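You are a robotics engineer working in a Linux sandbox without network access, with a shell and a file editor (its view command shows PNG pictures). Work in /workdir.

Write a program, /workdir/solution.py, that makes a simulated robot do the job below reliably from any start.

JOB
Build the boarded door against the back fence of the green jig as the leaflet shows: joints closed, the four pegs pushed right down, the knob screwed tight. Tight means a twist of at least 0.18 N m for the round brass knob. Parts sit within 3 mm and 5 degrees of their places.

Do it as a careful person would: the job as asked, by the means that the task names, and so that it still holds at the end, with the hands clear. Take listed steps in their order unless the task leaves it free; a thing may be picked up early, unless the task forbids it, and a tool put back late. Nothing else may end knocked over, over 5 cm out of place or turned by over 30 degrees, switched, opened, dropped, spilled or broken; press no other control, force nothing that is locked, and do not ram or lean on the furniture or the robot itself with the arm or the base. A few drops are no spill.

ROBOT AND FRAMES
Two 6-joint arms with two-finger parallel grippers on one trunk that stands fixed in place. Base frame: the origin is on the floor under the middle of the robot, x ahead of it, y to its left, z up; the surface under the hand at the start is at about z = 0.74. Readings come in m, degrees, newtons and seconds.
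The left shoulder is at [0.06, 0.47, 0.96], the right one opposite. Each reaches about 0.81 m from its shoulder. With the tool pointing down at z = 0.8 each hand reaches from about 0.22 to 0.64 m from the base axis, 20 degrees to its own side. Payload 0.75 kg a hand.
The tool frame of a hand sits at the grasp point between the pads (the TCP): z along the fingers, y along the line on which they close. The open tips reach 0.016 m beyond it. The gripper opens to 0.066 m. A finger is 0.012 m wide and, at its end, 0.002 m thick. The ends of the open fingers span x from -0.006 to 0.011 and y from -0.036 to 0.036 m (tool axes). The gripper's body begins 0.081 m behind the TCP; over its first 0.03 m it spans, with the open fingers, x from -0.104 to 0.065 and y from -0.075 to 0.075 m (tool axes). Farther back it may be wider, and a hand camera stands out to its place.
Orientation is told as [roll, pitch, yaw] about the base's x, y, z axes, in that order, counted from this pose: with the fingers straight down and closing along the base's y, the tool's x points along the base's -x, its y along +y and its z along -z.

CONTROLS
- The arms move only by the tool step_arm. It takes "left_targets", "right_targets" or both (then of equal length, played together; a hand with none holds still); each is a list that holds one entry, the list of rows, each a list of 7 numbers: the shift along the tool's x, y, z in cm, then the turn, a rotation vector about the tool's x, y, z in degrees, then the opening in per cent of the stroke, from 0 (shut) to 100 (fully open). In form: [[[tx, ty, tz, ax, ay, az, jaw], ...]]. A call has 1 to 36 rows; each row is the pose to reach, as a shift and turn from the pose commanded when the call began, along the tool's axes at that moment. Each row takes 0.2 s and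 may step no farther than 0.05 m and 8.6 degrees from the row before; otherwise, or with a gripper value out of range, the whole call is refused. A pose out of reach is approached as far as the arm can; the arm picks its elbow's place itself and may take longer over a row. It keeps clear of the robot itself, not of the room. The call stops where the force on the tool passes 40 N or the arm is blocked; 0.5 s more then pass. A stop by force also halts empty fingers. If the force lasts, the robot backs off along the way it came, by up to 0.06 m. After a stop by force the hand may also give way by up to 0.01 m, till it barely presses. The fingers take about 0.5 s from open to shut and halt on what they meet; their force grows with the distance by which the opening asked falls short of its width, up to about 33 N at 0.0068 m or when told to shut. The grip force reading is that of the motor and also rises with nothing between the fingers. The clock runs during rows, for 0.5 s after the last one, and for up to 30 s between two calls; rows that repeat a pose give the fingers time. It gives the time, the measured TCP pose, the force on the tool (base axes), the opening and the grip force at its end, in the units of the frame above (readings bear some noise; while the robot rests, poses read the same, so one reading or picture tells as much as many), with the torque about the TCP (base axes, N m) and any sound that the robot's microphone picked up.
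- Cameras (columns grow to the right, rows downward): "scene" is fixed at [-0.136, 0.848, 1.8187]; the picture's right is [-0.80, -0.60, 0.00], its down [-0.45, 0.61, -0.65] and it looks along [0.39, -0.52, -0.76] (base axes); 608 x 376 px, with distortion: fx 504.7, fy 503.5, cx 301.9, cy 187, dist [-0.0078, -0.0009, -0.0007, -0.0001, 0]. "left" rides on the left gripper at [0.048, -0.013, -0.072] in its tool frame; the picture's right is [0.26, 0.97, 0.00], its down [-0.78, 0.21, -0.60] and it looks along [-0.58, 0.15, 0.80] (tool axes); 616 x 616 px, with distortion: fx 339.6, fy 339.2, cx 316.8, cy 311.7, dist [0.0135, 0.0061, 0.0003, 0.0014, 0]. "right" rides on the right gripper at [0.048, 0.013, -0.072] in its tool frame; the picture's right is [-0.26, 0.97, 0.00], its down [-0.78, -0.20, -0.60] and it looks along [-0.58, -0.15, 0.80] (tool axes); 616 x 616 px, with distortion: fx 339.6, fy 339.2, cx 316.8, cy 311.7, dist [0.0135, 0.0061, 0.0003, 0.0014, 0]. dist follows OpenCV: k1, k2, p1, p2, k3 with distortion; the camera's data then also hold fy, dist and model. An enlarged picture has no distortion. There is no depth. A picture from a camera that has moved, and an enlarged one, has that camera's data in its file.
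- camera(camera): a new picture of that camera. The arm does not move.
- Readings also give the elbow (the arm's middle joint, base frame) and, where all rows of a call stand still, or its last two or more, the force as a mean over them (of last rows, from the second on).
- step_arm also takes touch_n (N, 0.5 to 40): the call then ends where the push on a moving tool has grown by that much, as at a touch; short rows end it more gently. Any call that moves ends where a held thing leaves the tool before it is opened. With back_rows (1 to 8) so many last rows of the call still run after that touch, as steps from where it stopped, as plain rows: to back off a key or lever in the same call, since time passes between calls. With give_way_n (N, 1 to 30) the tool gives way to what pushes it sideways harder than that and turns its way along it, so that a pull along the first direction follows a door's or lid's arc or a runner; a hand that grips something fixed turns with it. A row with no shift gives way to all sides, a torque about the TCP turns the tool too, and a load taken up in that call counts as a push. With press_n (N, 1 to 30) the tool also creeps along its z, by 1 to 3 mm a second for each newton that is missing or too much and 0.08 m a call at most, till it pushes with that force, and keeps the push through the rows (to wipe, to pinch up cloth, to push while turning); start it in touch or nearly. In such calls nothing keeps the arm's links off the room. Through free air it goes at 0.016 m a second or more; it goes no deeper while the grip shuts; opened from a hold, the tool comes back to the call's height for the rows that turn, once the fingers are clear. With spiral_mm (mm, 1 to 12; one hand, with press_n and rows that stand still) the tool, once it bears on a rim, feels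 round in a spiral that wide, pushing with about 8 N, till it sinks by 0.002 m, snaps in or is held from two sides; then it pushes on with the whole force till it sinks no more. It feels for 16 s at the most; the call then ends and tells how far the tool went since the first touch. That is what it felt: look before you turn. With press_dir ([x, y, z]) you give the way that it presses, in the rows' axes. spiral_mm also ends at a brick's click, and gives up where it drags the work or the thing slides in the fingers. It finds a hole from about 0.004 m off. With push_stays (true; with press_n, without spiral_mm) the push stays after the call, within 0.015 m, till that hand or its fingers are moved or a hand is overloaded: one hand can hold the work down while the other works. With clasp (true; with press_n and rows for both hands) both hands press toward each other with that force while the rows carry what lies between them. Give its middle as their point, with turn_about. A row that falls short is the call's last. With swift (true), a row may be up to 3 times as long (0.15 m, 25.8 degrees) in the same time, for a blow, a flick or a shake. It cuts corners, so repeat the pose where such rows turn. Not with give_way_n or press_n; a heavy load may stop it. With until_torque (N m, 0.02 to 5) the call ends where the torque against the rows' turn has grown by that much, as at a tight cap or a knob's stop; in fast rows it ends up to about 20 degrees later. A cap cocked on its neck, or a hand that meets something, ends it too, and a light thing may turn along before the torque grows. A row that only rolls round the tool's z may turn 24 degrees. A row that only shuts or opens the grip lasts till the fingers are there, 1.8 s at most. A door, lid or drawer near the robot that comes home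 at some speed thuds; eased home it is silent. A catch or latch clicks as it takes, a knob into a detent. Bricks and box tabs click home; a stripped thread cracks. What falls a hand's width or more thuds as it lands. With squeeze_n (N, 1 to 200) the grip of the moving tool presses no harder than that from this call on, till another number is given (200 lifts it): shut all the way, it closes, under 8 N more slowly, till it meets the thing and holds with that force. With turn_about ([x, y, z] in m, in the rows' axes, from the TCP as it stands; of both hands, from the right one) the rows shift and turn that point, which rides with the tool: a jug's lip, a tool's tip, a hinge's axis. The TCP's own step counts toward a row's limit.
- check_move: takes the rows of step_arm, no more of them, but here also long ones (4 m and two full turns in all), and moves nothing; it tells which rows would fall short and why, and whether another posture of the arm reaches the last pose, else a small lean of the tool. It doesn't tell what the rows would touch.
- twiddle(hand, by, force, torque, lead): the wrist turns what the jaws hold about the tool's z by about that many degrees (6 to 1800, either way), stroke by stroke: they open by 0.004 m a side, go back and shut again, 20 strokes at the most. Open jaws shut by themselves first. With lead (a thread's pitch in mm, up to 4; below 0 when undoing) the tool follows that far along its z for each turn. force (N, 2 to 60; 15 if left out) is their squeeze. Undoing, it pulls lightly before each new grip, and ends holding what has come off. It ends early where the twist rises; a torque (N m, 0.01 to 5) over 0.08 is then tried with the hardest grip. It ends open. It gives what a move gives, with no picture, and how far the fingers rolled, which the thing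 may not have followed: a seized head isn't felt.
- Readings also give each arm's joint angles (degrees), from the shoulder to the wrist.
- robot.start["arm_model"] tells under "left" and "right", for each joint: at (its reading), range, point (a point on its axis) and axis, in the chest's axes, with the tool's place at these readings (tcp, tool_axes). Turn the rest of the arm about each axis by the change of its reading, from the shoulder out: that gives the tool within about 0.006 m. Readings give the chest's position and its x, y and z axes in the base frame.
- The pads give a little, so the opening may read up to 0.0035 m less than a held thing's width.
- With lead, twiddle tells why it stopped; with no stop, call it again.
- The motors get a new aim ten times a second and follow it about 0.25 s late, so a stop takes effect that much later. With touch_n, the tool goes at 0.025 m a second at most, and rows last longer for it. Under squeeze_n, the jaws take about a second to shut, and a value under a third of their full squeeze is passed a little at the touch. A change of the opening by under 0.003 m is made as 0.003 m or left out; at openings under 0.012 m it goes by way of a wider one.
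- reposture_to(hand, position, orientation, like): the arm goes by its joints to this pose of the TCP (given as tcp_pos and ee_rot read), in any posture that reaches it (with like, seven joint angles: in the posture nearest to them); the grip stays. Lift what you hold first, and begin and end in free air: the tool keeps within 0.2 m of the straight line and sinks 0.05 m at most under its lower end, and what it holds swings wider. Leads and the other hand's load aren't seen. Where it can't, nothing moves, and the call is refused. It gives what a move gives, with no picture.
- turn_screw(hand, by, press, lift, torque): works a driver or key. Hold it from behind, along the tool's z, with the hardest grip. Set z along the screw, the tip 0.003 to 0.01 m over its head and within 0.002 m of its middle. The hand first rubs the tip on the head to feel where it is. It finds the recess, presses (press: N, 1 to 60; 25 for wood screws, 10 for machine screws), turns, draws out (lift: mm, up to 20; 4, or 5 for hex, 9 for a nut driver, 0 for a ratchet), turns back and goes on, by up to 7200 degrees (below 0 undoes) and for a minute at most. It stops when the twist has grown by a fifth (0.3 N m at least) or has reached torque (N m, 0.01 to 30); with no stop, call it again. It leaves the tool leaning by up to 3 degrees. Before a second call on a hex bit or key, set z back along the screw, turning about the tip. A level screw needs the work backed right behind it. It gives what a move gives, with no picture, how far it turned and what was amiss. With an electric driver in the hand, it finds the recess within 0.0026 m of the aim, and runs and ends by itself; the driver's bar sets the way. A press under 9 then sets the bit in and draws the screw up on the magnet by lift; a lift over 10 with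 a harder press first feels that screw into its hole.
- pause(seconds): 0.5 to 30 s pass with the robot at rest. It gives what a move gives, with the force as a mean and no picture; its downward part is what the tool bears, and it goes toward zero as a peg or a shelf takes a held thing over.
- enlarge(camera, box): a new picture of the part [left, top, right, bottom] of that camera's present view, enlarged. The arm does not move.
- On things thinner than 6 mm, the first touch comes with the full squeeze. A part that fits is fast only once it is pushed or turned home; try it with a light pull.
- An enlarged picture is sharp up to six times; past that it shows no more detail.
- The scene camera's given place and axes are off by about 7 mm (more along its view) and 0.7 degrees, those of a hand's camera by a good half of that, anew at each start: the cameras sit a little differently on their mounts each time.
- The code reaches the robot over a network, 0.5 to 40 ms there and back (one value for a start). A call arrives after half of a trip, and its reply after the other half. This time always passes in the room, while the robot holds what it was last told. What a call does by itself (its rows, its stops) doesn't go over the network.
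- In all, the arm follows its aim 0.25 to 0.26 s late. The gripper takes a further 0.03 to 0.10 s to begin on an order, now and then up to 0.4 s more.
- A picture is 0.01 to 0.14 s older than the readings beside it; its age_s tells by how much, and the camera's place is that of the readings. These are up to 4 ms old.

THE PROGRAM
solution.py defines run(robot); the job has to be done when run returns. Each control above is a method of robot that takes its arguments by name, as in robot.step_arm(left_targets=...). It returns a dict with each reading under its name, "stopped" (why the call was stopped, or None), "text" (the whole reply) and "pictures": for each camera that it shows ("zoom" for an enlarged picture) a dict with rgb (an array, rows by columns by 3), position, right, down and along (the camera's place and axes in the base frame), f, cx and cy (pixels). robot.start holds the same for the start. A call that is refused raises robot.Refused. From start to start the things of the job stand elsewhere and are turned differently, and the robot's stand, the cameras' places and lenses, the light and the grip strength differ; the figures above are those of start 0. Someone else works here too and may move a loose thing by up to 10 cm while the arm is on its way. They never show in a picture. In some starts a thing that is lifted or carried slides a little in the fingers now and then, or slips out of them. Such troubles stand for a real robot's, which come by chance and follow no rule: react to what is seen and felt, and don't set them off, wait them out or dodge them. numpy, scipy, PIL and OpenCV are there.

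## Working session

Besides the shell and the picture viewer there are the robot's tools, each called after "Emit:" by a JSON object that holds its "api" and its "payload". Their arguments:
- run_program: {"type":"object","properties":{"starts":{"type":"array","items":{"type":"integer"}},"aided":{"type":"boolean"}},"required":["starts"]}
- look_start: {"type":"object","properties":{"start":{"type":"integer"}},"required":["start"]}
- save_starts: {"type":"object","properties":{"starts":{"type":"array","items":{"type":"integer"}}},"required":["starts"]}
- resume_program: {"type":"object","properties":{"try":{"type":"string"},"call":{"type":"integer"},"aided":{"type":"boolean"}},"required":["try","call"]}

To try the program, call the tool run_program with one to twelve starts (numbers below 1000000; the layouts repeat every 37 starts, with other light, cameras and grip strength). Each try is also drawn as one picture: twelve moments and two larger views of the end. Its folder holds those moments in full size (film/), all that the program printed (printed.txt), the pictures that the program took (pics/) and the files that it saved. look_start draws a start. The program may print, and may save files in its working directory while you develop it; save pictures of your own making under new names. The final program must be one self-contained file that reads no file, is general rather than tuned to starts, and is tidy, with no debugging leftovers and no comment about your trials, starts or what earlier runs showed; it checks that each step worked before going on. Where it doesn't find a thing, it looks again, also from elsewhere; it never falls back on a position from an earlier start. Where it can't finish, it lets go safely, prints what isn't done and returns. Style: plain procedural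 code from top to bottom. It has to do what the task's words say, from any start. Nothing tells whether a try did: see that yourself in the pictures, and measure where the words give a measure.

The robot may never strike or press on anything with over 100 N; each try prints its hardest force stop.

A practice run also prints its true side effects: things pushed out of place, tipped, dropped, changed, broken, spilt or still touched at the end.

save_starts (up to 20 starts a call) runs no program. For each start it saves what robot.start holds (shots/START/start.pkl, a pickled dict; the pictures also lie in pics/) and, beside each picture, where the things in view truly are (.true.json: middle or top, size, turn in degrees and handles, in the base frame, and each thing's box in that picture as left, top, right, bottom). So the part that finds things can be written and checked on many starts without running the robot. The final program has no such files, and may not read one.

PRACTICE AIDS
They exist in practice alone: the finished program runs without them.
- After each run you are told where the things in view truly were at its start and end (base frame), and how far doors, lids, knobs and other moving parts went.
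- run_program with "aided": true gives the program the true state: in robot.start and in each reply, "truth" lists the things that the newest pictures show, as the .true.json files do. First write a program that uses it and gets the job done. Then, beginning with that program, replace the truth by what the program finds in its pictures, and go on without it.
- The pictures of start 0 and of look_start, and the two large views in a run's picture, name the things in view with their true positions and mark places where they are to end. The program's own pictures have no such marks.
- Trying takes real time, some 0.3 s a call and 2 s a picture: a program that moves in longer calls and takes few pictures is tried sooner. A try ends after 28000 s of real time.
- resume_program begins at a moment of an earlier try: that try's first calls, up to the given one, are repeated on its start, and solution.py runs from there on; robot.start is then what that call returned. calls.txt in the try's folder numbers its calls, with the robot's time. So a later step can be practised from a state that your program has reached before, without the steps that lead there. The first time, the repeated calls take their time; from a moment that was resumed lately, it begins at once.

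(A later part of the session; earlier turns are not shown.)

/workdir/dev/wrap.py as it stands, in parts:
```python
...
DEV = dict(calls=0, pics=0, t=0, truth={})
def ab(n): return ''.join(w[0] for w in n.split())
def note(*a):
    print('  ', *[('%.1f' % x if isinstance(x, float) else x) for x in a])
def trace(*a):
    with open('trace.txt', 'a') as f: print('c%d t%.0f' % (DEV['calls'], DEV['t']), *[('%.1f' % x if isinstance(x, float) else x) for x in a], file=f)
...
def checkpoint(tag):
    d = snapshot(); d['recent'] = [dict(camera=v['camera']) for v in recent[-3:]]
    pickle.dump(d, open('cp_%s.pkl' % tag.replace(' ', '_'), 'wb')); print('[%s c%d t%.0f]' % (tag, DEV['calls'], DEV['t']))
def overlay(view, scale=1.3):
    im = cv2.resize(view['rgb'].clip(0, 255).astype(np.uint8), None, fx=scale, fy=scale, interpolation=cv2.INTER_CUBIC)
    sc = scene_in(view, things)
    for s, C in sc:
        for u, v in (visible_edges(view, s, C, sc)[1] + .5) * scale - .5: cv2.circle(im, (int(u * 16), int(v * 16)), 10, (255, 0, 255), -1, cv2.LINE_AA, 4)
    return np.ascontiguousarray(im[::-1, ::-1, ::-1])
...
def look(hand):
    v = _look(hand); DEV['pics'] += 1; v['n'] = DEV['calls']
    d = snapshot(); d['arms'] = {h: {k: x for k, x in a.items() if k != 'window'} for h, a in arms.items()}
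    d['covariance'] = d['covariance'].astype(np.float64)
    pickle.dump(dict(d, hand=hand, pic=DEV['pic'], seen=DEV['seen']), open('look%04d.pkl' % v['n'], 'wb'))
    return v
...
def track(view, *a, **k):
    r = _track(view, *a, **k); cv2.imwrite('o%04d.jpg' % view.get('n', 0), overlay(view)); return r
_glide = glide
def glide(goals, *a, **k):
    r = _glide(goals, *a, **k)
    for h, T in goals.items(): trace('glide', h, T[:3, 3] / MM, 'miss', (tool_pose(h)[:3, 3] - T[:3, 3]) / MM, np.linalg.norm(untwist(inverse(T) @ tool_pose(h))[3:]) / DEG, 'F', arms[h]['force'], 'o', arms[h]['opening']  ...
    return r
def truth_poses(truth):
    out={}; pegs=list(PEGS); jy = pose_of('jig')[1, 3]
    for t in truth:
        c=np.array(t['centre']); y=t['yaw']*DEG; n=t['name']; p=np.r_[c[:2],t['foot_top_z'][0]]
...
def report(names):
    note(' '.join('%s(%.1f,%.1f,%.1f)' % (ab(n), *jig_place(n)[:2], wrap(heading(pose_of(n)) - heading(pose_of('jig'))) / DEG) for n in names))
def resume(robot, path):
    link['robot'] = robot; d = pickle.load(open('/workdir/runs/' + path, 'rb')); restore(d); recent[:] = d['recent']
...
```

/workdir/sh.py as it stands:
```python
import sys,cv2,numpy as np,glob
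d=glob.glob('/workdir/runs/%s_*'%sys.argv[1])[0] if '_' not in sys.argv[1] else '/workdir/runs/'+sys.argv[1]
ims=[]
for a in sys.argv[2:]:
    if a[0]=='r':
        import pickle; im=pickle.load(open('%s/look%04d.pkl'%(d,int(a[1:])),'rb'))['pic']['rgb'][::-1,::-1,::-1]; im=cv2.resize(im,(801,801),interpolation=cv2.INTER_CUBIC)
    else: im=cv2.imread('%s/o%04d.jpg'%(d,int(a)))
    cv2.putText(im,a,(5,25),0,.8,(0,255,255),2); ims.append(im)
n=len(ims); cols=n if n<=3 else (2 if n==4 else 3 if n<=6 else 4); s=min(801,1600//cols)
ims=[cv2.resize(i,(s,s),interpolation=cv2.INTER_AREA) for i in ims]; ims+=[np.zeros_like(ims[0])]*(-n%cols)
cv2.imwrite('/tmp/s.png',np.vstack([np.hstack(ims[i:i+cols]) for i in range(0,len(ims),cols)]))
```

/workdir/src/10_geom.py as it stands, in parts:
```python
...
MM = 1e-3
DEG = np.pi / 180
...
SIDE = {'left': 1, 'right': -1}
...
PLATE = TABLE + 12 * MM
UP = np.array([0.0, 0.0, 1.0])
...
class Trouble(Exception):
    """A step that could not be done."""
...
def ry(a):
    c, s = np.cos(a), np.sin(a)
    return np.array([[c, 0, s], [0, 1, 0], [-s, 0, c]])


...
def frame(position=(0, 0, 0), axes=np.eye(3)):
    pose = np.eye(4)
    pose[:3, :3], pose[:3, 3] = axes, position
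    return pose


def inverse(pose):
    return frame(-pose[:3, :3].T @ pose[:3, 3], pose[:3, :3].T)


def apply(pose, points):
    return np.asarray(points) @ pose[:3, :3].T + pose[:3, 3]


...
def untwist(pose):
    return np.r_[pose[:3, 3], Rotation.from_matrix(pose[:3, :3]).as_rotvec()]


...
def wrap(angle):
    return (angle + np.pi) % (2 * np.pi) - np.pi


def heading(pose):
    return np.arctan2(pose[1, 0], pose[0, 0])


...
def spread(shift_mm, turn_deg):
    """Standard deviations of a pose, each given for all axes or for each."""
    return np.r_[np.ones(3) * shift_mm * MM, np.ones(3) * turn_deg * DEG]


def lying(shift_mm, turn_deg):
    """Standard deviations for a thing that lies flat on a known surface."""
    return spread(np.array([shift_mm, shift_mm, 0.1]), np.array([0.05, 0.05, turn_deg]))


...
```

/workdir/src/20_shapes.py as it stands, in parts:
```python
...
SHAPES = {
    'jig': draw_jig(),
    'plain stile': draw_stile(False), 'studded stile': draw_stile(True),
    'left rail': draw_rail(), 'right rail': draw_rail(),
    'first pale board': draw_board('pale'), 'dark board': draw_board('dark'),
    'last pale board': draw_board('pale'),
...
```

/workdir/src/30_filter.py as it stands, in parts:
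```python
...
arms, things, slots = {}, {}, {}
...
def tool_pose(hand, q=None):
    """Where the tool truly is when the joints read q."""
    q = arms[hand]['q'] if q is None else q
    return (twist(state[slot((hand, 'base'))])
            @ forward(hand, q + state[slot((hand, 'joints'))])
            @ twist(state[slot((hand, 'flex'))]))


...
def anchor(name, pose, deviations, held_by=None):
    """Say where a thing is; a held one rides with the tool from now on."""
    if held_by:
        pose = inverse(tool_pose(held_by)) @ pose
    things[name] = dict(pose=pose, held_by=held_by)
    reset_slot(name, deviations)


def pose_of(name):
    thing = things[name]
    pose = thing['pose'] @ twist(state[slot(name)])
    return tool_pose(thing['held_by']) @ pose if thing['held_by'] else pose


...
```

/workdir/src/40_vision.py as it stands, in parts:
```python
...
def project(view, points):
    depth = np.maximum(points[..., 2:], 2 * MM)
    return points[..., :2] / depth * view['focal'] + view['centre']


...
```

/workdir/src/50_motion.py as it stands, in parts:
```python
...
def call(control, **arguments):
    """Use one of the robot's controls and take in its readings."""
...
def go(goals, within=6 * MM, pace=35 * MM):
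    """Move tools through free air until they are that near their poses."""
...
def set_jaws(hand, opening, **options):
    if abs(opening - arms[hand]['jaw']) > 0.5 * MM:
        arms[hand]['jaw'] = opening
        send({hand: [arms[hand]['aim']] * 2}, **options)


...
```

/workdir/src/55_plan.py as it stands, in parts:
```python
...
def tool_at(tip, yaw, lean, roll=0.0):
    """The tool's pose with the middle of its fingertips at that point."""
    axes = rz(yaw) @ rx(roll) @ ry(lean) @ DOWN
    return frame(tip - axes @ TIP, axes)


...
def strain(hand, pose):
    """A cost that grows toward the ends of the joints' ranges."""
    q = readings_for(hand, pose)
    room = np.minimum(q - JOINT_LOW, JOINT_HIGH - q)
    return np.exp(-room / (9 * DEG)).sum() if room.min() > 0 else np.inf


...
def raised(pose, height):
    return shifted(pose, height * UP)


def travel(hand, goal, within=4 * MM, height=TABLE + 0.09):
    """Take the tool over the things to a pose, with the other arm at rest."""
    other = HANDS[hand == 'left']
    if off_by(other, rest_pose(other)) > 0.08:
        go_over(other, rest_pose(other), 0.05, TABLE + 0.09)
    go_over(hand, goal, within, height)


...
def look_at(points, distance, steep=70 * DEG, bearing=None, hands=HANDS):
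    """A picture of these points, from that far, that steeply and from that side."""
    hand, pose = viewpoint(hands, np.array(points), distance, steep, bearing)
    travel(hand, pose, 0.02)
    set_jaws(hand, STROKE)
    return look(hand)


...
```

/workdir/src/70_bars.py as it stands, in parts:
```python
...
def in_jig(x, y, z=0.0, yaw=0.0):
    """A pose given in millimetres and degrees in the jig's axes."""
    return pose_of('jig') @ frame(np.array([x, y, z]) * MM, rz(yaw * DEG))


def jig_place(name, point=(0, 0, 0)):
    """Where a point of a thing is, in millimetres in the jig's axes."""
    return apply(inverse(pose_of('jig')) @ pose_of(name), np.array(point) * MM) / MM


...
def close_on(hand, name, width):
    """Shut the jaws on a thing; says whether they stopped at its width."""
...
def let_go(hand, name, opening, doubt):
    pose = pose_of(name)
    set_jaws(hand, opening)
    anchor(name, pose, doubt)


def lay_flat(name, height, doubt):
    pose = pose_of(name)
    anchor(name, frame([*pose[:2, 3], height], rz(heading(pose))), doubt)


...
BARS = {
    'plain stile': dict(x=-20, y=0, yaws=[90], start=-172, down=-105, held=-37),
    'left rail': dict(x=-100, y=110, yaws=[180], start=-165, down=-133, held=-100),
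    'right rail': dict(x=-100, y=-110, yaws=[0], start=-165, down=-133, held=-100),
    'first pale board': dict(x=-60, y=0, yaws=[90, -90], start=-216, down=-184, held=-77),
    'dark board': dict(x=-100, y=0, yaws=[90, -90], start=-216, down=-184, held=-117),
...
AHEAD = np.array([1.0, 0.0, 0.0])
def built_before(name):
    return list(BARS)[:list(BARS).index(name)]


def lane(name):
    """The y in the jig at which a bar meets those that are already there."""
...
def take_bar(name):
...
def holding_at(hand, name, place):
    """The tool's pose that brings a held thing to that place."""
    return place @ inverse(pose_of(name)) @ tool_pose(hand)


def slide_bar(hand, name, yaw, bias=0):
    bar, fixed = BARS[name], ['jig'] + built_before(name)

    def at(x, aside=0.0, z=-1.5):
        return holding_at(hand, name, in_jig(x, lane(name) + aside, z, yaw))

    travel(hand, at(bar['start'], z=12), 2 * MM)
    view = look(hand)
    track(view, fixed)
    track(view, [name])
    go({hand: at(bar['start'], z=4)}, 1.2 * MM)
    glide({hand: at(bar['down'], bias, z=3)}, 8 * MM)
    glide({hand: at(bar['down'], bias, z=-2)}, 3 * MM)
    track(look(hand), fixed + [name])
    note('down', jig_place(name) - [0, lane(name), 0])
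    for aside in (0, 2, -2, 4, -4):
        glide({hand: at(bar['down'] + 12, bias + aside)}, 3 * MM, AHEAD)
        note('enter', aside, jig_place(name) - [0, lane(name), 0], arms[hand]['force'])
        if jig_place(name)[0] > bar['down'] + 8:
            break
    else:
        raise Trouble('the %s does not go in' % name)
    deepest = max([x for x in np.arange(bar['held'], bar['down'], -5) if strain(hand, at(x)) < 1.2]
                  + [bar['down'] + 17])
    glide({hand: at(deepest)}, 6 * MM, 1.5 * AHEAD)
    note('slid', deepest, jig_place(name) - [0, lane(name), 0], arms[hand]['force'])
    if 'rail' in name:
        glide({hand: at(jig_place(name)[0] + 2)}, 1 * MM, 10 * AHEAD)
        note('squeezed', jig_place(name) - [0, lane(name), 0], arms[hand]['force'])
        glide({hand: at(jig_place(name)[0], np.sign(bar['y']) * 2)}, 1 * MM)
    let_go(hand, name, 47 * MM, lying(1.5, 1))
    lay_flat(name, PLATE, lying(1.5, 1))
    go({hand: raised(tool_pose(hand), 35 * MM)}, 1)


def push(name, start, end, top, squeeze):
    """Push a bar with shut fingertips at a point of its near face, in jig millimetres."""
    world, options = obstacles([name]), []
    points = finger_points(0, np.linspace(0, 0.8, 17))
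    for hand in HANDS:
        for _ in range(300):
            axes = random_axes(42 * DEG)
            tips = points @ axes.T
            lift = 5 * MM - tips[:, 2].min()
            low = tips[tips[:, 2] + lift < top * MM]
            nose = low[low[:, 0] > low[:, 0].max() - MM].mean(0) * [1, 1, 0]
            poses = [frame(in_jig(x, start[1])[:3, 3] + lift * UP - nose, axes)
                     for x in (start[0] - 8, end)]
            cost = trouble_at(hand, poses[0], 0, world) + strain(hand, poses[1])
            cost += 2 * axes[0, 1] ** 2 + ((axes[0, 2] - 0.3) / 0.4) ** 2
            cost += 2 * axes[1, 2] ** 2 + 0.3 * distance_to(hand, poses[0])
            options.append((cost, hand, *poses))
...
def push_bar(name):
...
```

View /tmp/s.png

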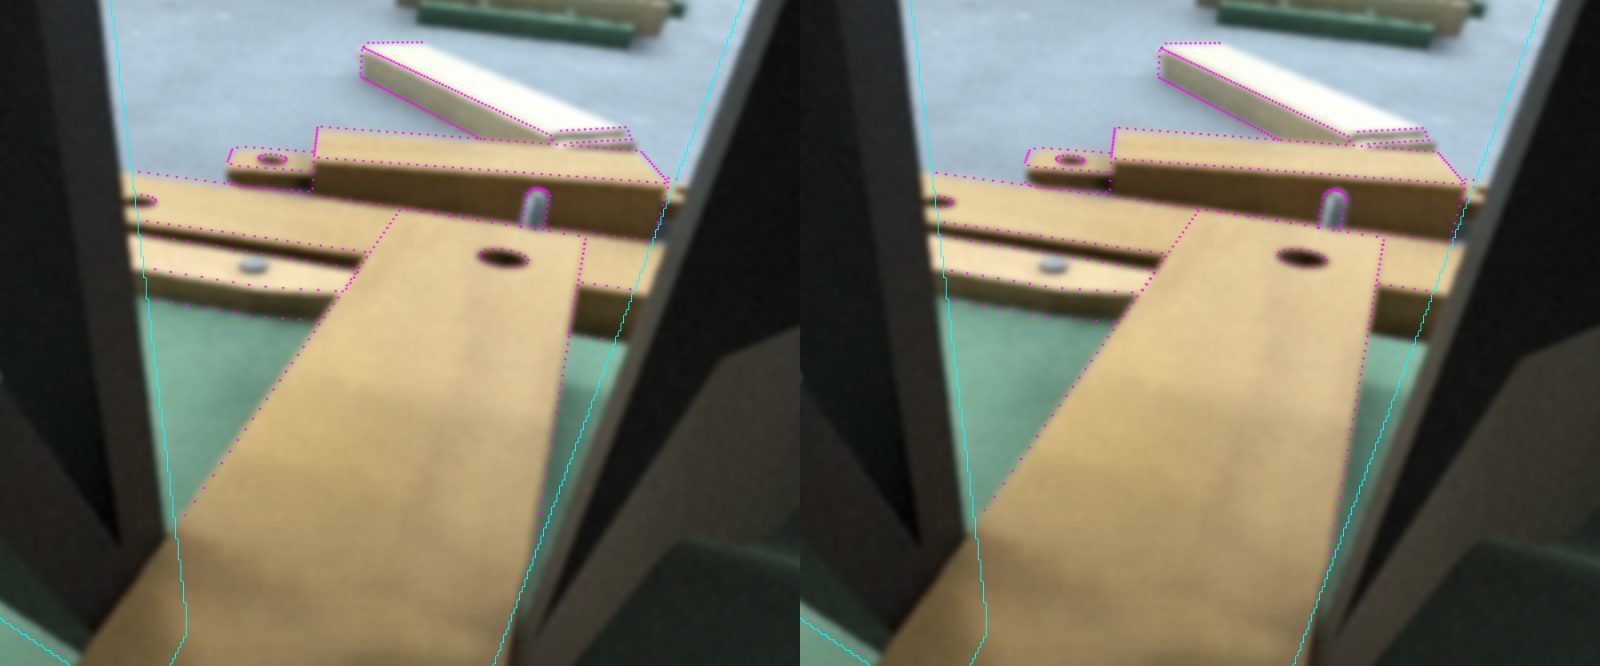

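```bash
cd /workdir; cat > ed.py <<'EOF'
def sub(p,a,b):
    p='/workdir/'+p; s=open(p).read(); assert s.count(a)>=1,(p,a); open(p,'w').write(s.replace(a,b))
def between(p,a,b,new):
    p='/workdir/'+p; s=open(p).read(); i=s.index(a); j=s.index(b,i) if b else len(s); open(p,'w').write(s[:i]+new+s[j:])
EOF
python3 - <<'EOF'
from ed import *
sub('dev/wrap.py',"overlay(view)); return r","""overlay(view))
    if DEV.get('seen') and view.get('n') == DEV['calls']:
        out = []
        for n in r:
            if n == 'jig': continue
            c = apply(pose_of(n), SHAPES[n]['size'][2] / 2 * UP); t = min(DEV['seen'], key=lambda t: np.linalg.norm(c[:2] - t['centre'][:2]))
            if np.linalg.norm(c[:2] - t['centre'][:2]) < .015: out.append('%s(%.1f,%.1f)' % (ab(n), *((c - t['centre'])[:2] / MM)))
        if out: trace('    err', *out)
    return r""")
between('src/70_bars.py','def slide_bar','def push(','''def slide_bar(hand, name, yaw, bias=0):
    bar, fixed, side = BARS[name], ['jig'] + built_before(name), SIDE[hand]

    def at(x, aside=0.0, z=-1.0, skew=0.0):
        return holding_at(hand, name, in_jig(x, lane(name) + aside + bias, z, yaw + skew))

    travel(hand, at(bar['start'], z=12), 2 * MM)
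    view = look(hand)
    track(view, fixed)
    track(view, [name])
    go({hand: at(bar['start'], z=4)}, 1.2 * MM)
    glide({hand: at(bar['down'], z=3)}, 8 * MM)
    glide({hand: at(bar['down'], z=0.5)}, 3 * MM)
    let_go(hand, name, 46 * MM, lying(1.5, 1))
    lay_flat(name, PLATE, lying(1.5, 1))
    track(look(hand), fixed + [name])
    if not close_on(hand, name, 40 * MM):
        raise Trouble('missed the ' + name)
    note('down', jig_place(name) - [0, lane(name), 0])
    if 'board' in name:
        for x, aside, skew in ((-178, 2, 2), (-178, -2.5, 2), (-166, -2.5, 0)):
            glide({hand: at(x, aside * side, skew=skew * side)}, 3 * MM, 0.7 * AHEAD)
            note('enter', aside, jig_place(name) - [0, lane(name), 0], arms[hand]['force'])
    else:
        glide({hand: at(bar['down'] + 12)}, 3 * MM, AHEAD)
        note('enter', jig_place(name) - [0, lane(name), 0], arms[hand]['force'])
    if jig_place(name)[0] < bar['down'] + 8:
        raise Trouble('the %s does not go in' % name)
    bias = 0
    deepest = max([x for x in np.arange(bar['held'], bar['down'], -5) if strain(hand, at(x)) < 1.2]
                  + [bar['down'] + 17])
    glide({hand: at(deepest)}, 6 * MM, 1.2 * AHEAD)
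    note('slid', deepest, jig_place(name) - [0, lane(name), 0], arms[hand]['force'])
    if 'rail' in name:
        glide({hand: at(jig_place(name)[0] + 2)}, 1 * MM, 10 * AHEAD)
        note('squeezed', jig_place(name) - [0, lane(name), 0], arms[hand]['force'])
        glide({hand: at(jig_place(name)[0], np.sign(bar['y']) * 2)}, 1 * MM)
    let_go(hand, name, 47 * MM, lying(1.5, 1))
    lay_flat(name, PLATE, lying(1.5, 1))
    go({hand: raised(tool_pose(hand), 35 * MM)}, 1)


''')
sub('src/70_bars.py','lift = 5 * MM','lift = 6.5 * MM')
EOF
cat > dev/x3.py <<'EOF'
def run(robot):
    resume(robot, '011_start0/cp_plain_stile.pkl')
    for name in list(BARS)[1:]:
        hand, yaw = take_bar(name); checkpoint(name + ' taken')
        slide_bar(hand, name, yaw); checkpoint(name + ' slid')
        push_bar(name); report(built_before(name) + [name])
        checkpoint(name)
EOF
./mk x3
```

```text
(no output)
```

Emit:
{"api": "resume_program", "payload": {"try": "011_start0", "call": 69, "aided": true}}

```text
start 0: the program crashed; ended at 242 s after 60 calls; force stops 0; side effects: bd rail2 is still touched; picture: runs/012_start0/film.png
truly, at the start (base frame, m): plain stile middle [0.47, 0.273, 0.75], turned 2.0 degrees; studded stile middle [0.416, -0.109, 0.758], turned 3.0 degrees; door rail middle [0.427, 0.367, 0.75], turned -85.0 degrees; door rail middle [0.439, -0.198, 0.75], turned -76.0 degrees; pale door board middle [0.45, 0.437, 0.748], turned -2.0 degrees; dark door board middle [0.456, 0.523, 0.748], turned 10.0 degrees; pale door board middle [0.461, -0.344, 0.748], turned 129.0 degrees; walnut peg middle [0.635, 0.482, 0.764], turned -92.0 degrees; walnut peg middle [0.634, 0.448, 0.764], turned -92.0 degrees; walnut peg middle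 [0.633, 0.414, 0.764], turned -92.0 degrees; walnut peg middle [0.632, 0.38, 0.764], turned -92.0 degrees; brass knob rose middle [0.677, -0.125, 0.768], turned -101.0 degrees; round brass knob middle [0.665, -0.183, 0.781], turned -101.0 degrees; knob block middle [0.671, -0.154, 0.755], turned -101.0 degrees
truly, at the end (base frame, m): plain stile middle [0.575, 0.076, 0.762], turned -90.0 degrees; studded stile middle [0.416, -0.109, 0.758], turned 3.0 degrees; door rail middle [0.495, 0.185, 0.762], turned -90.0 degrees; door rail middle [0.47, -0.034, 0.762], turned 90.0 degrees; pale door board middle [0.45, 0.437, 0.748], turned -2.0 degrees; dark door board middle [0.456, 0.523, 0.748], turned 10.0 degrees; pale door board middle [0.461, -0.344, 0.748], turned 129.0 degrees; walnut peg middle [0.635, 0.482, 0.764], turned -92.0 degrees; walnut peg middle [0.634, 0.448, 0.764], turned -92.0 degrees; walnut peg middle [0.633, 0.414, 0.764], turned -92.0 degrees; walnut peg middle [0.632, 0.38, 0.764], turned -92.0 degrees; brass knob rose middle [0.677, -0.125, 0.768], turned -101.0 degrees; round brass knob middle [0.665, -0.183, 0.781], turned -101.0 degrees; knob block middle [0.671, -0.154, 0.755], turned -101.0 degrees; leaflet middle [0.788, 0.163, 0.873], turned -85.0 degrees; peg block middle [0.634, 0.431, 0.749], turned -92.0 degrees
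[left rail taken c77 t160]
   down [-133.8    1.2    0.3]
   enter [-120.5    0.4    0.8] [-6.1  3.4  3.7]
   slid -100 [-101.1    1.     0.3] [-10.4   5.5   4.9]
   squeezed [-101.     1.     0.1] [-24.1   7.8   5.3]
[left rail slid c98 t188]
   ps(-19.9,0.4,90.0) lr(-100.7,110.5,180.0)
[left rail c103 t198]
[right rail taken c115 t219]
   down [-130.7    0.5    0.3]
   enter [-125.7    0.    -0.1] [-13.  -11.1   5. ]
Traceback (most recent call last):
  File "solution.py", line 1405, in run
    slide_bar(hand, name, yaw); checkpoint(name + ' slid')
    ~~~~~~~~~^^^^^^^^^^^^^^^^^
  File "solution.py", line 1251, in slide_bar
    raise Trouble('the %s does not go in' % name)
<run_path>.Trouble: the right rail does not go in
```

```bash
cd /workdir; awk '{n=substr($1,2)+0; if(n>=104 || /err/) print}' runs/012_start0/trace.txt | cut -c1-130 | grep -v " 830\. "; python3 sh.py 012 $(ls runs/012_start0/o*.jpg | sed 's/.*o0*\([0-9]*\).jpg/\1/' | tail -2)
```

```text
c73 t154     err fpb(0.5,0.3) db(-1.4,1.0) p1(0.6,0.7) p2(1.0,0.6) p3(0.2,0.0) p4(0.3,-0.0) pb(-0.1,-0.2)
c73 t154     err lr(-1.0,-0.3)
c81 t166     err ps(0.4,0.7)
c81 t166     err lr(-0.1,-0.4)
c90 t176     err ps(0.4,0.8) lr(-0.1,1.0)
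c103 t198     err ps(-0.1,-0.2) lr(-1.0,0.8)
c105 t204 glide left [ 300.  460. 1000.] miss [-0.2  0.4 -0.1] 0.3 F [ 4.4 -0.9  1.8] o 66.1
c107 t210 glide right [ 490.5 -185.5  807.4] miss [-0.2 -0.5 -0.4] 0.2 F [0.9 0.6 2.1] o 66.1
c109 t211   v109 ss:0.72 lpb:0.82 kb:0.78 /4
c109 t211     err ss(-0.9,-0.1) lpb(-0.7,-0.8) kb(-0.0,-0.2)
c109 t211   v109 rr:0.90 /0
c109 t211     err rr(0.4,-0.5)
c110 t213 glide right [ 491.2 -185.3  782.4] miss [-0.8 -0.4 -1.5] 0.4 F [-2.3 -1.1  1.5] o 58.0
c111 t214 glide right [ 491.2 -185.3  782.4] miss [ 0.1 -0.7 -2.9] 0.1 F [ 7.   4.4 -2.4] o 58.0
c112 t215 glide right [ 491.2 -185.3  782.4] miss [ 0.2  0.  -1.1] 0.1 F [-0.2  0.6 -3.8] o 58.0
c113 t217 glide right [ 491.2 -185.3  762.4] miss [-0.9 -0.4  0.7] 0.1 F [-0.6 -1.1  1.5] o 58.0
c116 t221 glide right [ 490. -186.  830.] miss [-0.7 -0.1 -2.6] 0.2 F [ 0.7  0.7 -4.4] o 39.1
c119 t231 glide right [377.8 -34.5 786. ] miss [0.1 0.4 1.4] 0.2 F [0.4 1.4 1.4] o 39.1
c120 t231   v120 j:0.68 /0
c120 t231   v120 rr:0.79 /1
c120 t231     err rr(-1.5,-0.3)
c121 t233 glide right [378.4 -34.5 779. ] miss [-0.8 -1.2 -0.6] 0.2 F [-5.8 -7.   0.7] o 39.1
c122 t234 glide right [378.4 -34.5 779. ] miss [-0.3 -0.5 -0.7] 0.2 F [-4.8 -7.6  0.3] o 39.1
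c123 t236 glide right [410.5 -34.4 778. ] miss [ 0.1 -0.5 -0.1] 0.2 F [-5.9 -8.2  0. ] o 39.1
c124 t237 glide right [410.5 -34.4 775.5] miss [1.5 1.6 2.3] 0.6 F [0.7 1.2 1.9] o 39.1
c126 t238   v126 j:0.89 rr:0.72 /4
c126 t238     err rr(-0.9,0.1)
c129 t242 glide right [420.8 -34.7 774.7] miss [-4.5  0.5  1.4] 0.7 F [-13.  -11.1   5. ] o 39.1
```

View /tmp/s.png

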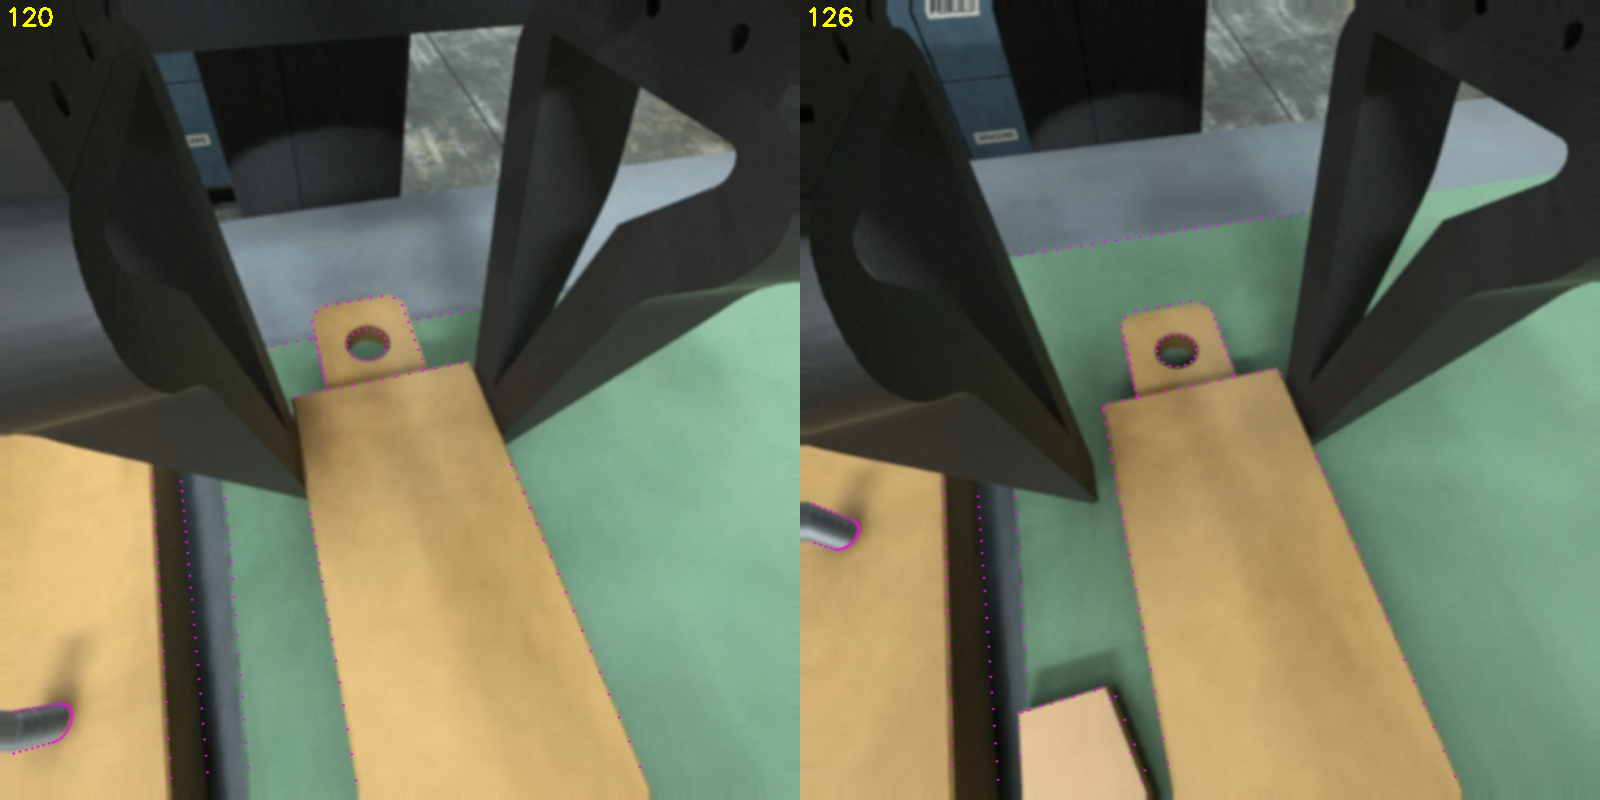

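```bash
cd /workdir; cat > dev/x3.py <<'EOF'
def run(robot):
    resume(robot, '011_start0/cp_plain_stile.pkl')
    def zoom(h, P, r, tag):
        v = look(h); c = project(v, apply(inverse(v['camera']), P)); b = [int(x) for x in (*(c - r), *(c + r))]
        z = robot.enlarge(camera=h, box=b)['pictures']['zoom']; DEV['calls'] += 1; pickle.dump(z, open(tag + '.pkl', 'wb'))
        cv2.imwrite(tag + '.png', np.clip(255 * (z['rgb'][::-1, ::-1, ::-1] / 255.) ** .6, 0, 255).astype(np.uint8))
    h = 'left'; P = in_jig(-40, 110, 10)[:3, 3]
    for i, (d, lean) in enumerate(((50, -25), (90, -30))):
        travel(h, tool_at(in_jig(-40 - d, 110, 9)[:3, 3], 0, lean * DEG)); zoom(h, P, 60, 'm%d' % i)
    for i, (n, loc) in enumerate((('left rail', (75, 0, 10)), ('left rail', (-65, 10, 10)), ('first pale board', (92, 0, 8)), ('dark board', (-92, 0, 8)))):
        P = apply(pose_of(n), np.array(loc) * MM)
        look_at([P], .13, (35, 30, 35, 55)[i] * DEG, heading(pose_of(n)) + (-.9, 2.0, 1.1, 2.2)[i], hands=[h]); zoom(h, P, 70, 'm%d' % (i + 2))
    P = apply(pose_of('peg 2'), [0, 0, .02]); look_at([P], .15, 30 * DEG, np.pi, hands=[h]); zoom(h, P, 110, 'm6')
    h = 'right'; K = pose_of('knob block')
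    for i, (x, st, b) in enumerate(((29.5, 20, np.pi), (-29.5, 20, np.pi), (29.5, 75, None), (-29.5, 75, None), (0, 45, -1.5))):
        P = apply(K, np.array([x, 0, 35]) * MM); v = look_at([P], .14, st * DEG, b, hands=[h]); track(v, ['knob block']); zoom(h, P, 110 if x == 0 else 75, 'm%d' % (i + 7))
EOF
./mk x3
```

```text
(no output)
```

Emit:
{"api": "resume_program", "payload": {"try": "011_start0", "call": 69, "aided": true}}

```text
start 0: the program ran to its end; ended at 247 s after 73 calls; force stops 0; side effects: none; picture: runs/013_start0/film.png
truly, at the start (base frame, m): plain stile middle [0.47, 0.273, 0.75], turned 2.0 degrees; studded stile middle [0.416, -0.109, 0.758], turned 3.0 degrees; door rail middle [0.427, 0.367, 0.75], turned -85.0 degrees; door rail middle [0.439, -0.198, 0.75], turned -76.0 degrees; pale door board middle [0.45, 0.437, 0.748], turned -2.0 degrees; dark door board middle [0.456, 0.523, 0.748], turned 10.0 degrees; pale door board middle [0.461, -0.344, 0.748], turned 129.0 degrees; walnut peg middle [0.635, 0.482, 0.764], turned -92.0 degrees; walnut peg middle [0.634, 0.448, 0.764], turned -92.0 degrees; walnut peg middle [0.633, 0.414, 0.764], turned -92.0 degrees; walnut peg middle [0.632, 0.38, 0.764], turned -92.0 degrees; brass knob rose middle [0.677, -0.125, 0.768], turned -101.0 degrees; round brass knob middle [0.665, -0.183, 0.781], turned -101.0 degrees; knob block middle [0.671, -0.154, 0.755], turned -101.0 degrees
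truly, at the end (base frame, m): plain stile middle [0.575, 0.075, 0.762], turned -90.0 degrees; studded stile middle [0.416, -0.109, 0.758], turned 3.0 degrees; door rail middle [0.427, 0.367, 0.75], turned -85.0 degrees; door rail middle [0.439, -0.198, 0.75], turned -76.0 degrees; pale door board middle [0.45, 0.437, 0.748], turned -2.0 degrees; dark door board middle [0.456, 0.523, 0.748], turned 10.0 degrees; pale door board middle [0.461, -0.344, 0.748], turned 129.0 degrees; walnut peg middle [0.635, 0.482, 0.764], turned -92.0 degrees; walnut peg middle [0.634, 0.448, 0.764], turned -92.0 degrees; walnut peg middle [0.633, 0.414, 0.764], turned -92.0 degrees; walnut peg middle [0.632, 0.38, 0.764], turned -92.0 degrees; brass knob rose middle [0.677, -0.125, 0.768], turned -101.0 degrees; round brass knob middle [0.665, -0.183, 0.781], turned -101.0 degrees; knob block middle [0.671, -0.154, 0.755], turned -101.0 degrees; leaflet middle [0.788, 0.163, 0.873], turned -85.0 degrees; peg block middle [0.634, 0.431, 0.749], turned -92.0 degrees
```

```bash
cd /workdir; python3 -c "
import cv2,numpy as np
I=[cv2.resize(cv2.imread('runs/013_start0/m%d.png'%i),(520,520),interpolation=cv2.INTER_AREA) for i in range(12)]
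cv2.imwrite('/tmp/s.png',np.vstack([np.hstack(I[i:i+3]) for i in (0,3)]));cv2.imwrite('/tmp/s2.png',np.vstack([np.hstack(I[i:i+3]) for i in (6,9)]))"
```

```text
(no output)
```

View /tmp/s.png

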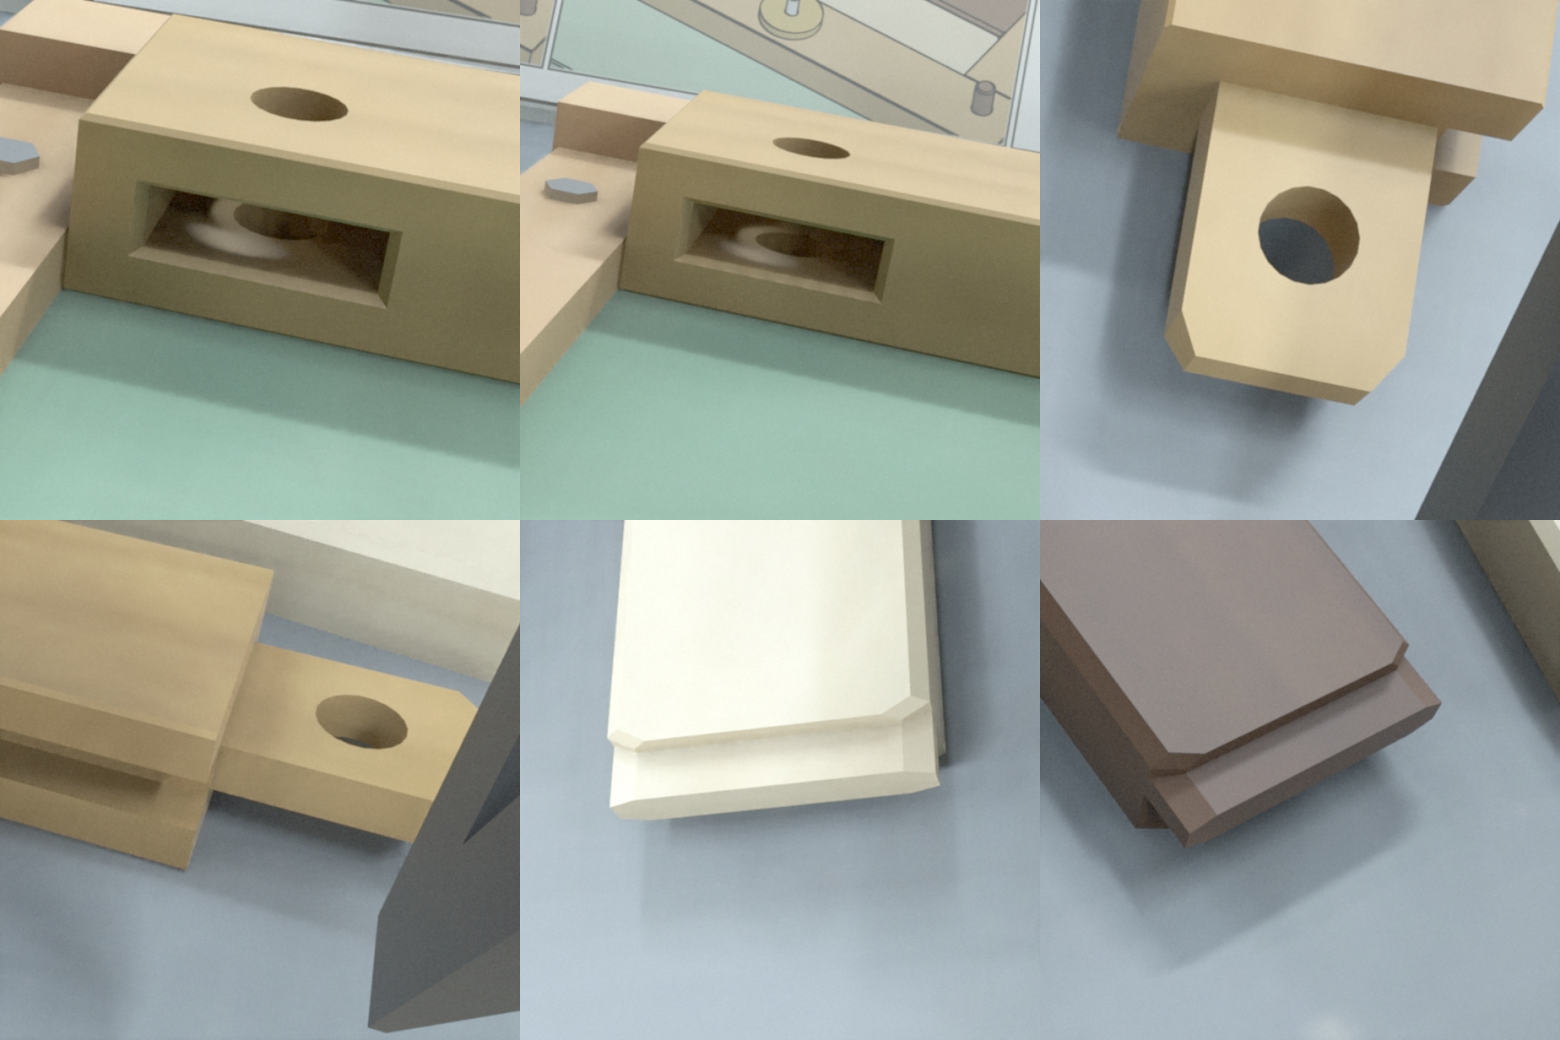

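View /tmp/s2.png

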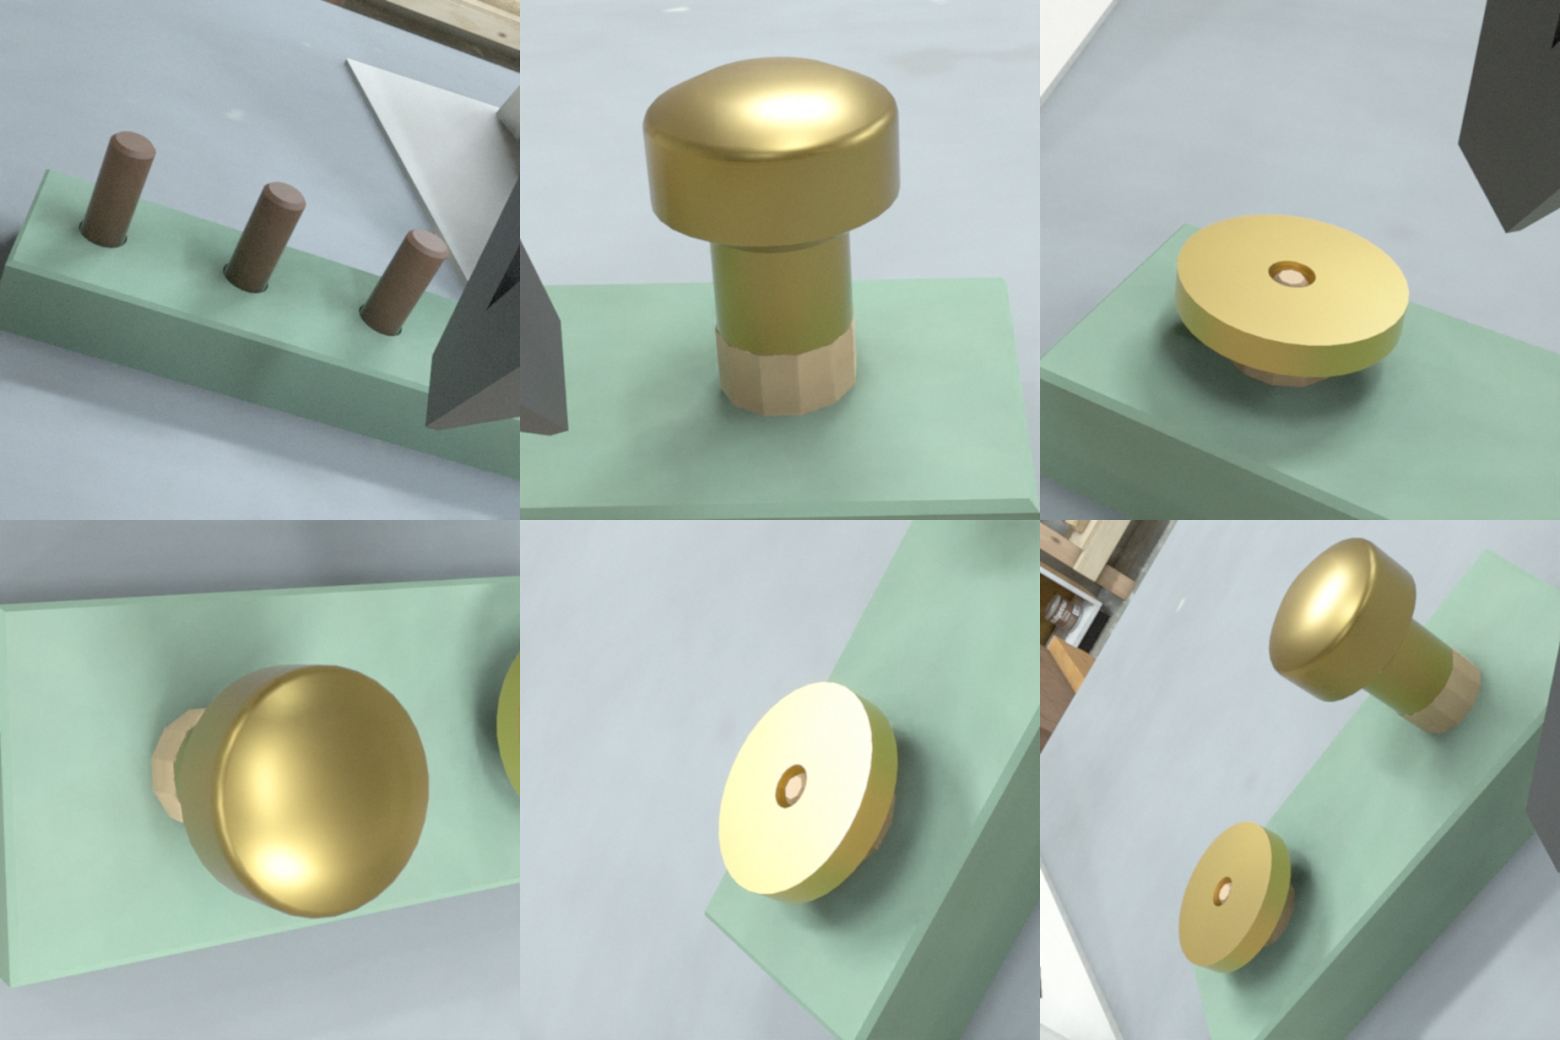

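```bash
cd /workdir; cat > dev/x3.py <<'EOF'
def run(robot):
    resume(robot, '012_start0/cp_right_rail_taken.pkl'); name = 'right rail'; hand = 'right'; yaw = 0; bar = BARS[name]
    def at(x, aside=0.0, z=-1.0, skew=0.0, pitch=0):
        P = in_jig(x, lane(name) + aside, z, yaw + skew) @ frame([-.048, 0, 0], ry(pitch * DEG)) @ frame([.048, 0, 0])
        return holding_at(hand, name, P)
    travel(hand, at(bar['start'], z=12), 2 * MM); v = look(hand); track(v, ['jig']); track(v, [name])
    go({hand: at(bar['start'], z=4)}, 1.2 * MM); glide({hand: at(-135, z=3)}, 8 * MM); glide({hand: at(-135, z=0.5)}, 3 * MM)
    for sq in (200, 4):
        let_go(hand, name, 46 * MM, lying(1.5, 1)); lay_flat(name, PLATE, lying(1.5, 1)); track(look(hand), ['jig', name])
        set_jaws(hand, 0, squeeze_n=sq); call('pause', seconds=1); anchor(name, pose_of(name), spread(1, 1), hand); print('squeeze', sq, arms[hand]['opening'], DEV['reply']['right_grasp_force'])
        for k in (dict(), dict(aside=1.5), dict(aside=-1.5), dict(pitch=1), dict(z=1), dict(z=-3), dict(skew=1), dict(skew=-1)):
            glide({hand: at(-135, **k)}, 3 * MM, -.5 * AHEAD); a = jig_place(name, (90, 0, 0)) - [0, lane(name), 0]
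            glide({hand: at(-120, **k)}, 3 * MM, AHEAD); P = inverse(pose_of('jig')) @ pose_of(name)
            print(k, a, jig_place(name, (90, 0, 0)) - [0, lane(name), 0], untwist(P)[3:] / DEG, arms[hand]['force'])
        glide({hand: at(-135)}, 3 * MM, -AHEAD)
    look(hand)
EOF
./mk x3
```

```text
(no output)
```

Emit:
{"api": "resume_program", "payload": {"try": "012_start0", "call": 46, "aided": true}}

```text
start 0: the program ran to its end; ended at 627 s after 153 calls; force stops 0; side effects: bd stile is still touched; picture: runs/014_start0/film.png
truly, at the start (base frame, m): plain stile middle [0.47, 0.273, 0.75], turned 2.0 degrees; studded stile middle [0.416, -0.109, 0.758], turned 3.0 degrees; door rail middle [0.427, 0.367, 0.75], turned -85.0 degrees; door rail middle [0.439, -0.198, 0.75], turned -76.0 degrees; pale door board middle [0.45, 0.437, 0.748], turned -2.0 degrees; dark door board middle [0.456, 0.523, 0.748], turned 10.0 degrees; pale door board middle [0.461, -0.344, 0.748], turned 129.0 degrees; walnut peg middle [0.635, 0.482, 0.764], turned -92.0 degrees; walnut peg middle [0.634, 0.448, 0.764], turned -92.0 degrees; walnut peg middle [0.633, 0.414, 0.764], turned -92.0 degrees; walnut peg middle [0.632, 0.38, 0.764], turned -92.0 degrees; brass knob rose middle [0.677, -0.125, 0.768], turned -101.0 degrees; round brass knob middle [0.665, -0.183, 0.781], turned -101.0 degrees; knob block middle [0.671, -0.154, 0.755], turned -101.0 degrees
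truly, at the end (base frame, m): plain stile middle [0.422, 0.082, 0.767], turned -90.0 degrees; studded stile middle [0.416, -0.109, 0.758], turned 3.0 degrees; door rail middle [0.427, 0.367, 0.75], turned -85.0 degrees; door rail middle [0.439, -0.198, 0.75], turned -76.0 degrees; pale door board middle [0.45, 0.437, 0.748], turned -2.0 degrees; dark door board middle [0.456, 0.523, 0.748], turned 10.0 degrees; pale door board middle [0.461, -0.344, 0.748], turned 129.0 degrees; walnut peg middle [0.635, 0.482, 0.764], turned -92.0 degrees; walnut peg middle [0.634, 0.448, 0.764], turned -92.0 degrees; walnut peg middle [0.633, 0.414, 0.764], turned -92.0 degrees; walnut peg middle [0.632, 0.38, 0.764], turned -92.0 degrees; brass knob rose middle [0.677, -0.125, 0.768], turned -101.0 degrees; round brass knob middle [0.665, -0.183, 0.781], turned -101.0 degrees; knob block middle [0.671, -0.154, 0.755], turned -101.0 degrees; leaflet middle [0.788, 0.163, 0.873], turned -85.0 degrees; peg block middle [0.634, 0.431, 0.749], turned -92.0 degrees
squeeze 200 0.0 25.3
{} [  56.9 -120.9   36.9] [  55.3 -144.1   16.6] [ -2.1   1.6 -17.4] [-5.9 -4.1  1.3]
{'aside': 1.5} [  40.5 -131.1   19. ] [  74.6 -132.3   37.3] [ -0.   -0.9 -17.7] [-9.9 -8.5 -0.2]
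{'aside': -1.5} [  51.9 -125.8   57.9] [  72.4 -134.    37.2] [  0.2  -0.7 -17.5] [-9.4 -7.3  0.7]
{'pitch': 1} [  38.8 -133.2   16.2] [  74.7 -131.4   34.4] [  0.5  -0.3 -17.6] [5.2 4.3 1.2]
{'z': 1} [  54.7 -122.5   62.9] [  73.9 -132.7   39.3] [  0.4  -1.  -17.7] [-4.2 -3.7  0.4]
{'z': -3} [  38.7 -133.7   17.2] [  73.  -132.4   35.4] [  0.2  -0.9 -17.6] [-7.2 -6.1  0. ]
{'skew': 1} [  40.4 -131.1   19.5] [  75.  -129.9   38.8] [  0.4  -1.3 -16.5] [ 0.6 -0.8  0.3]
{'skew': -1} [  38.9 -137.    20.5] [  74.5 -133.5   37.7] [  0.4  -1.1 -18.6] [ 0.1 -0.1  1.5]
squeeze 4 0.0 0.1
{} [  57.8 -120.6   35.6] [  57.3 -144.3   16.1] [ -2.1   1.4 -17.6] [-8.  -7.5  0. ]
{'aside': 1.5} [  39.6 -132.4   15.4] [  75.8 -130.5   33.6] [  0.2  -1.1 -17.5] [3.5 3.3 0.8]
{'aside': -1.5} [  55.6 -123.8   56.5] [  55.5 -146.3   15.9] [ -2.4   1.4 -17.6] [-6.1 -6.   1.2]
{'pitch': 1} [  37.3 -134.    11.5] [  75.4 -131.9   34.6] [  0.6  -0.3 -17.8] [2.3 0.  0.8]
{'z': 1} [  76.2 -152.1   58.9] [  81.  -188.1   24.6] [ -1.7   1.6 -23.4] [-9.8 -6.2 -0.9]
{'z': -3} [  63.7 -176.9   19.8] [ 100.2 -178.7   41. ] [  0.2  -0.9 -23.4] [-9.9 -7.   0.4]
{'skew': 1} [  66.9 -174.2   13.7] [ 102.8 -176.6   33.9] [  0.2  -0.9 -22.7] [-9.1 -6.3 -0.3]
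{'skew': -1} [  63.1 -178.6    6.3] [  99.7 -178.6   24.3] [ -0.4  -0.6 -23.1] [-5.5 -4.7  1. ]
```

```bash
cd /workdir; head -3 runs/012_start0/calls.txt; tail -2 runs/012_start0/calls.txt
```

```text
1 1.9 s reposture_to
2 3.5 s reposture_to
3 7.0 s step_arm
128 240.2 s pause
129 242.0 s step_arm
```

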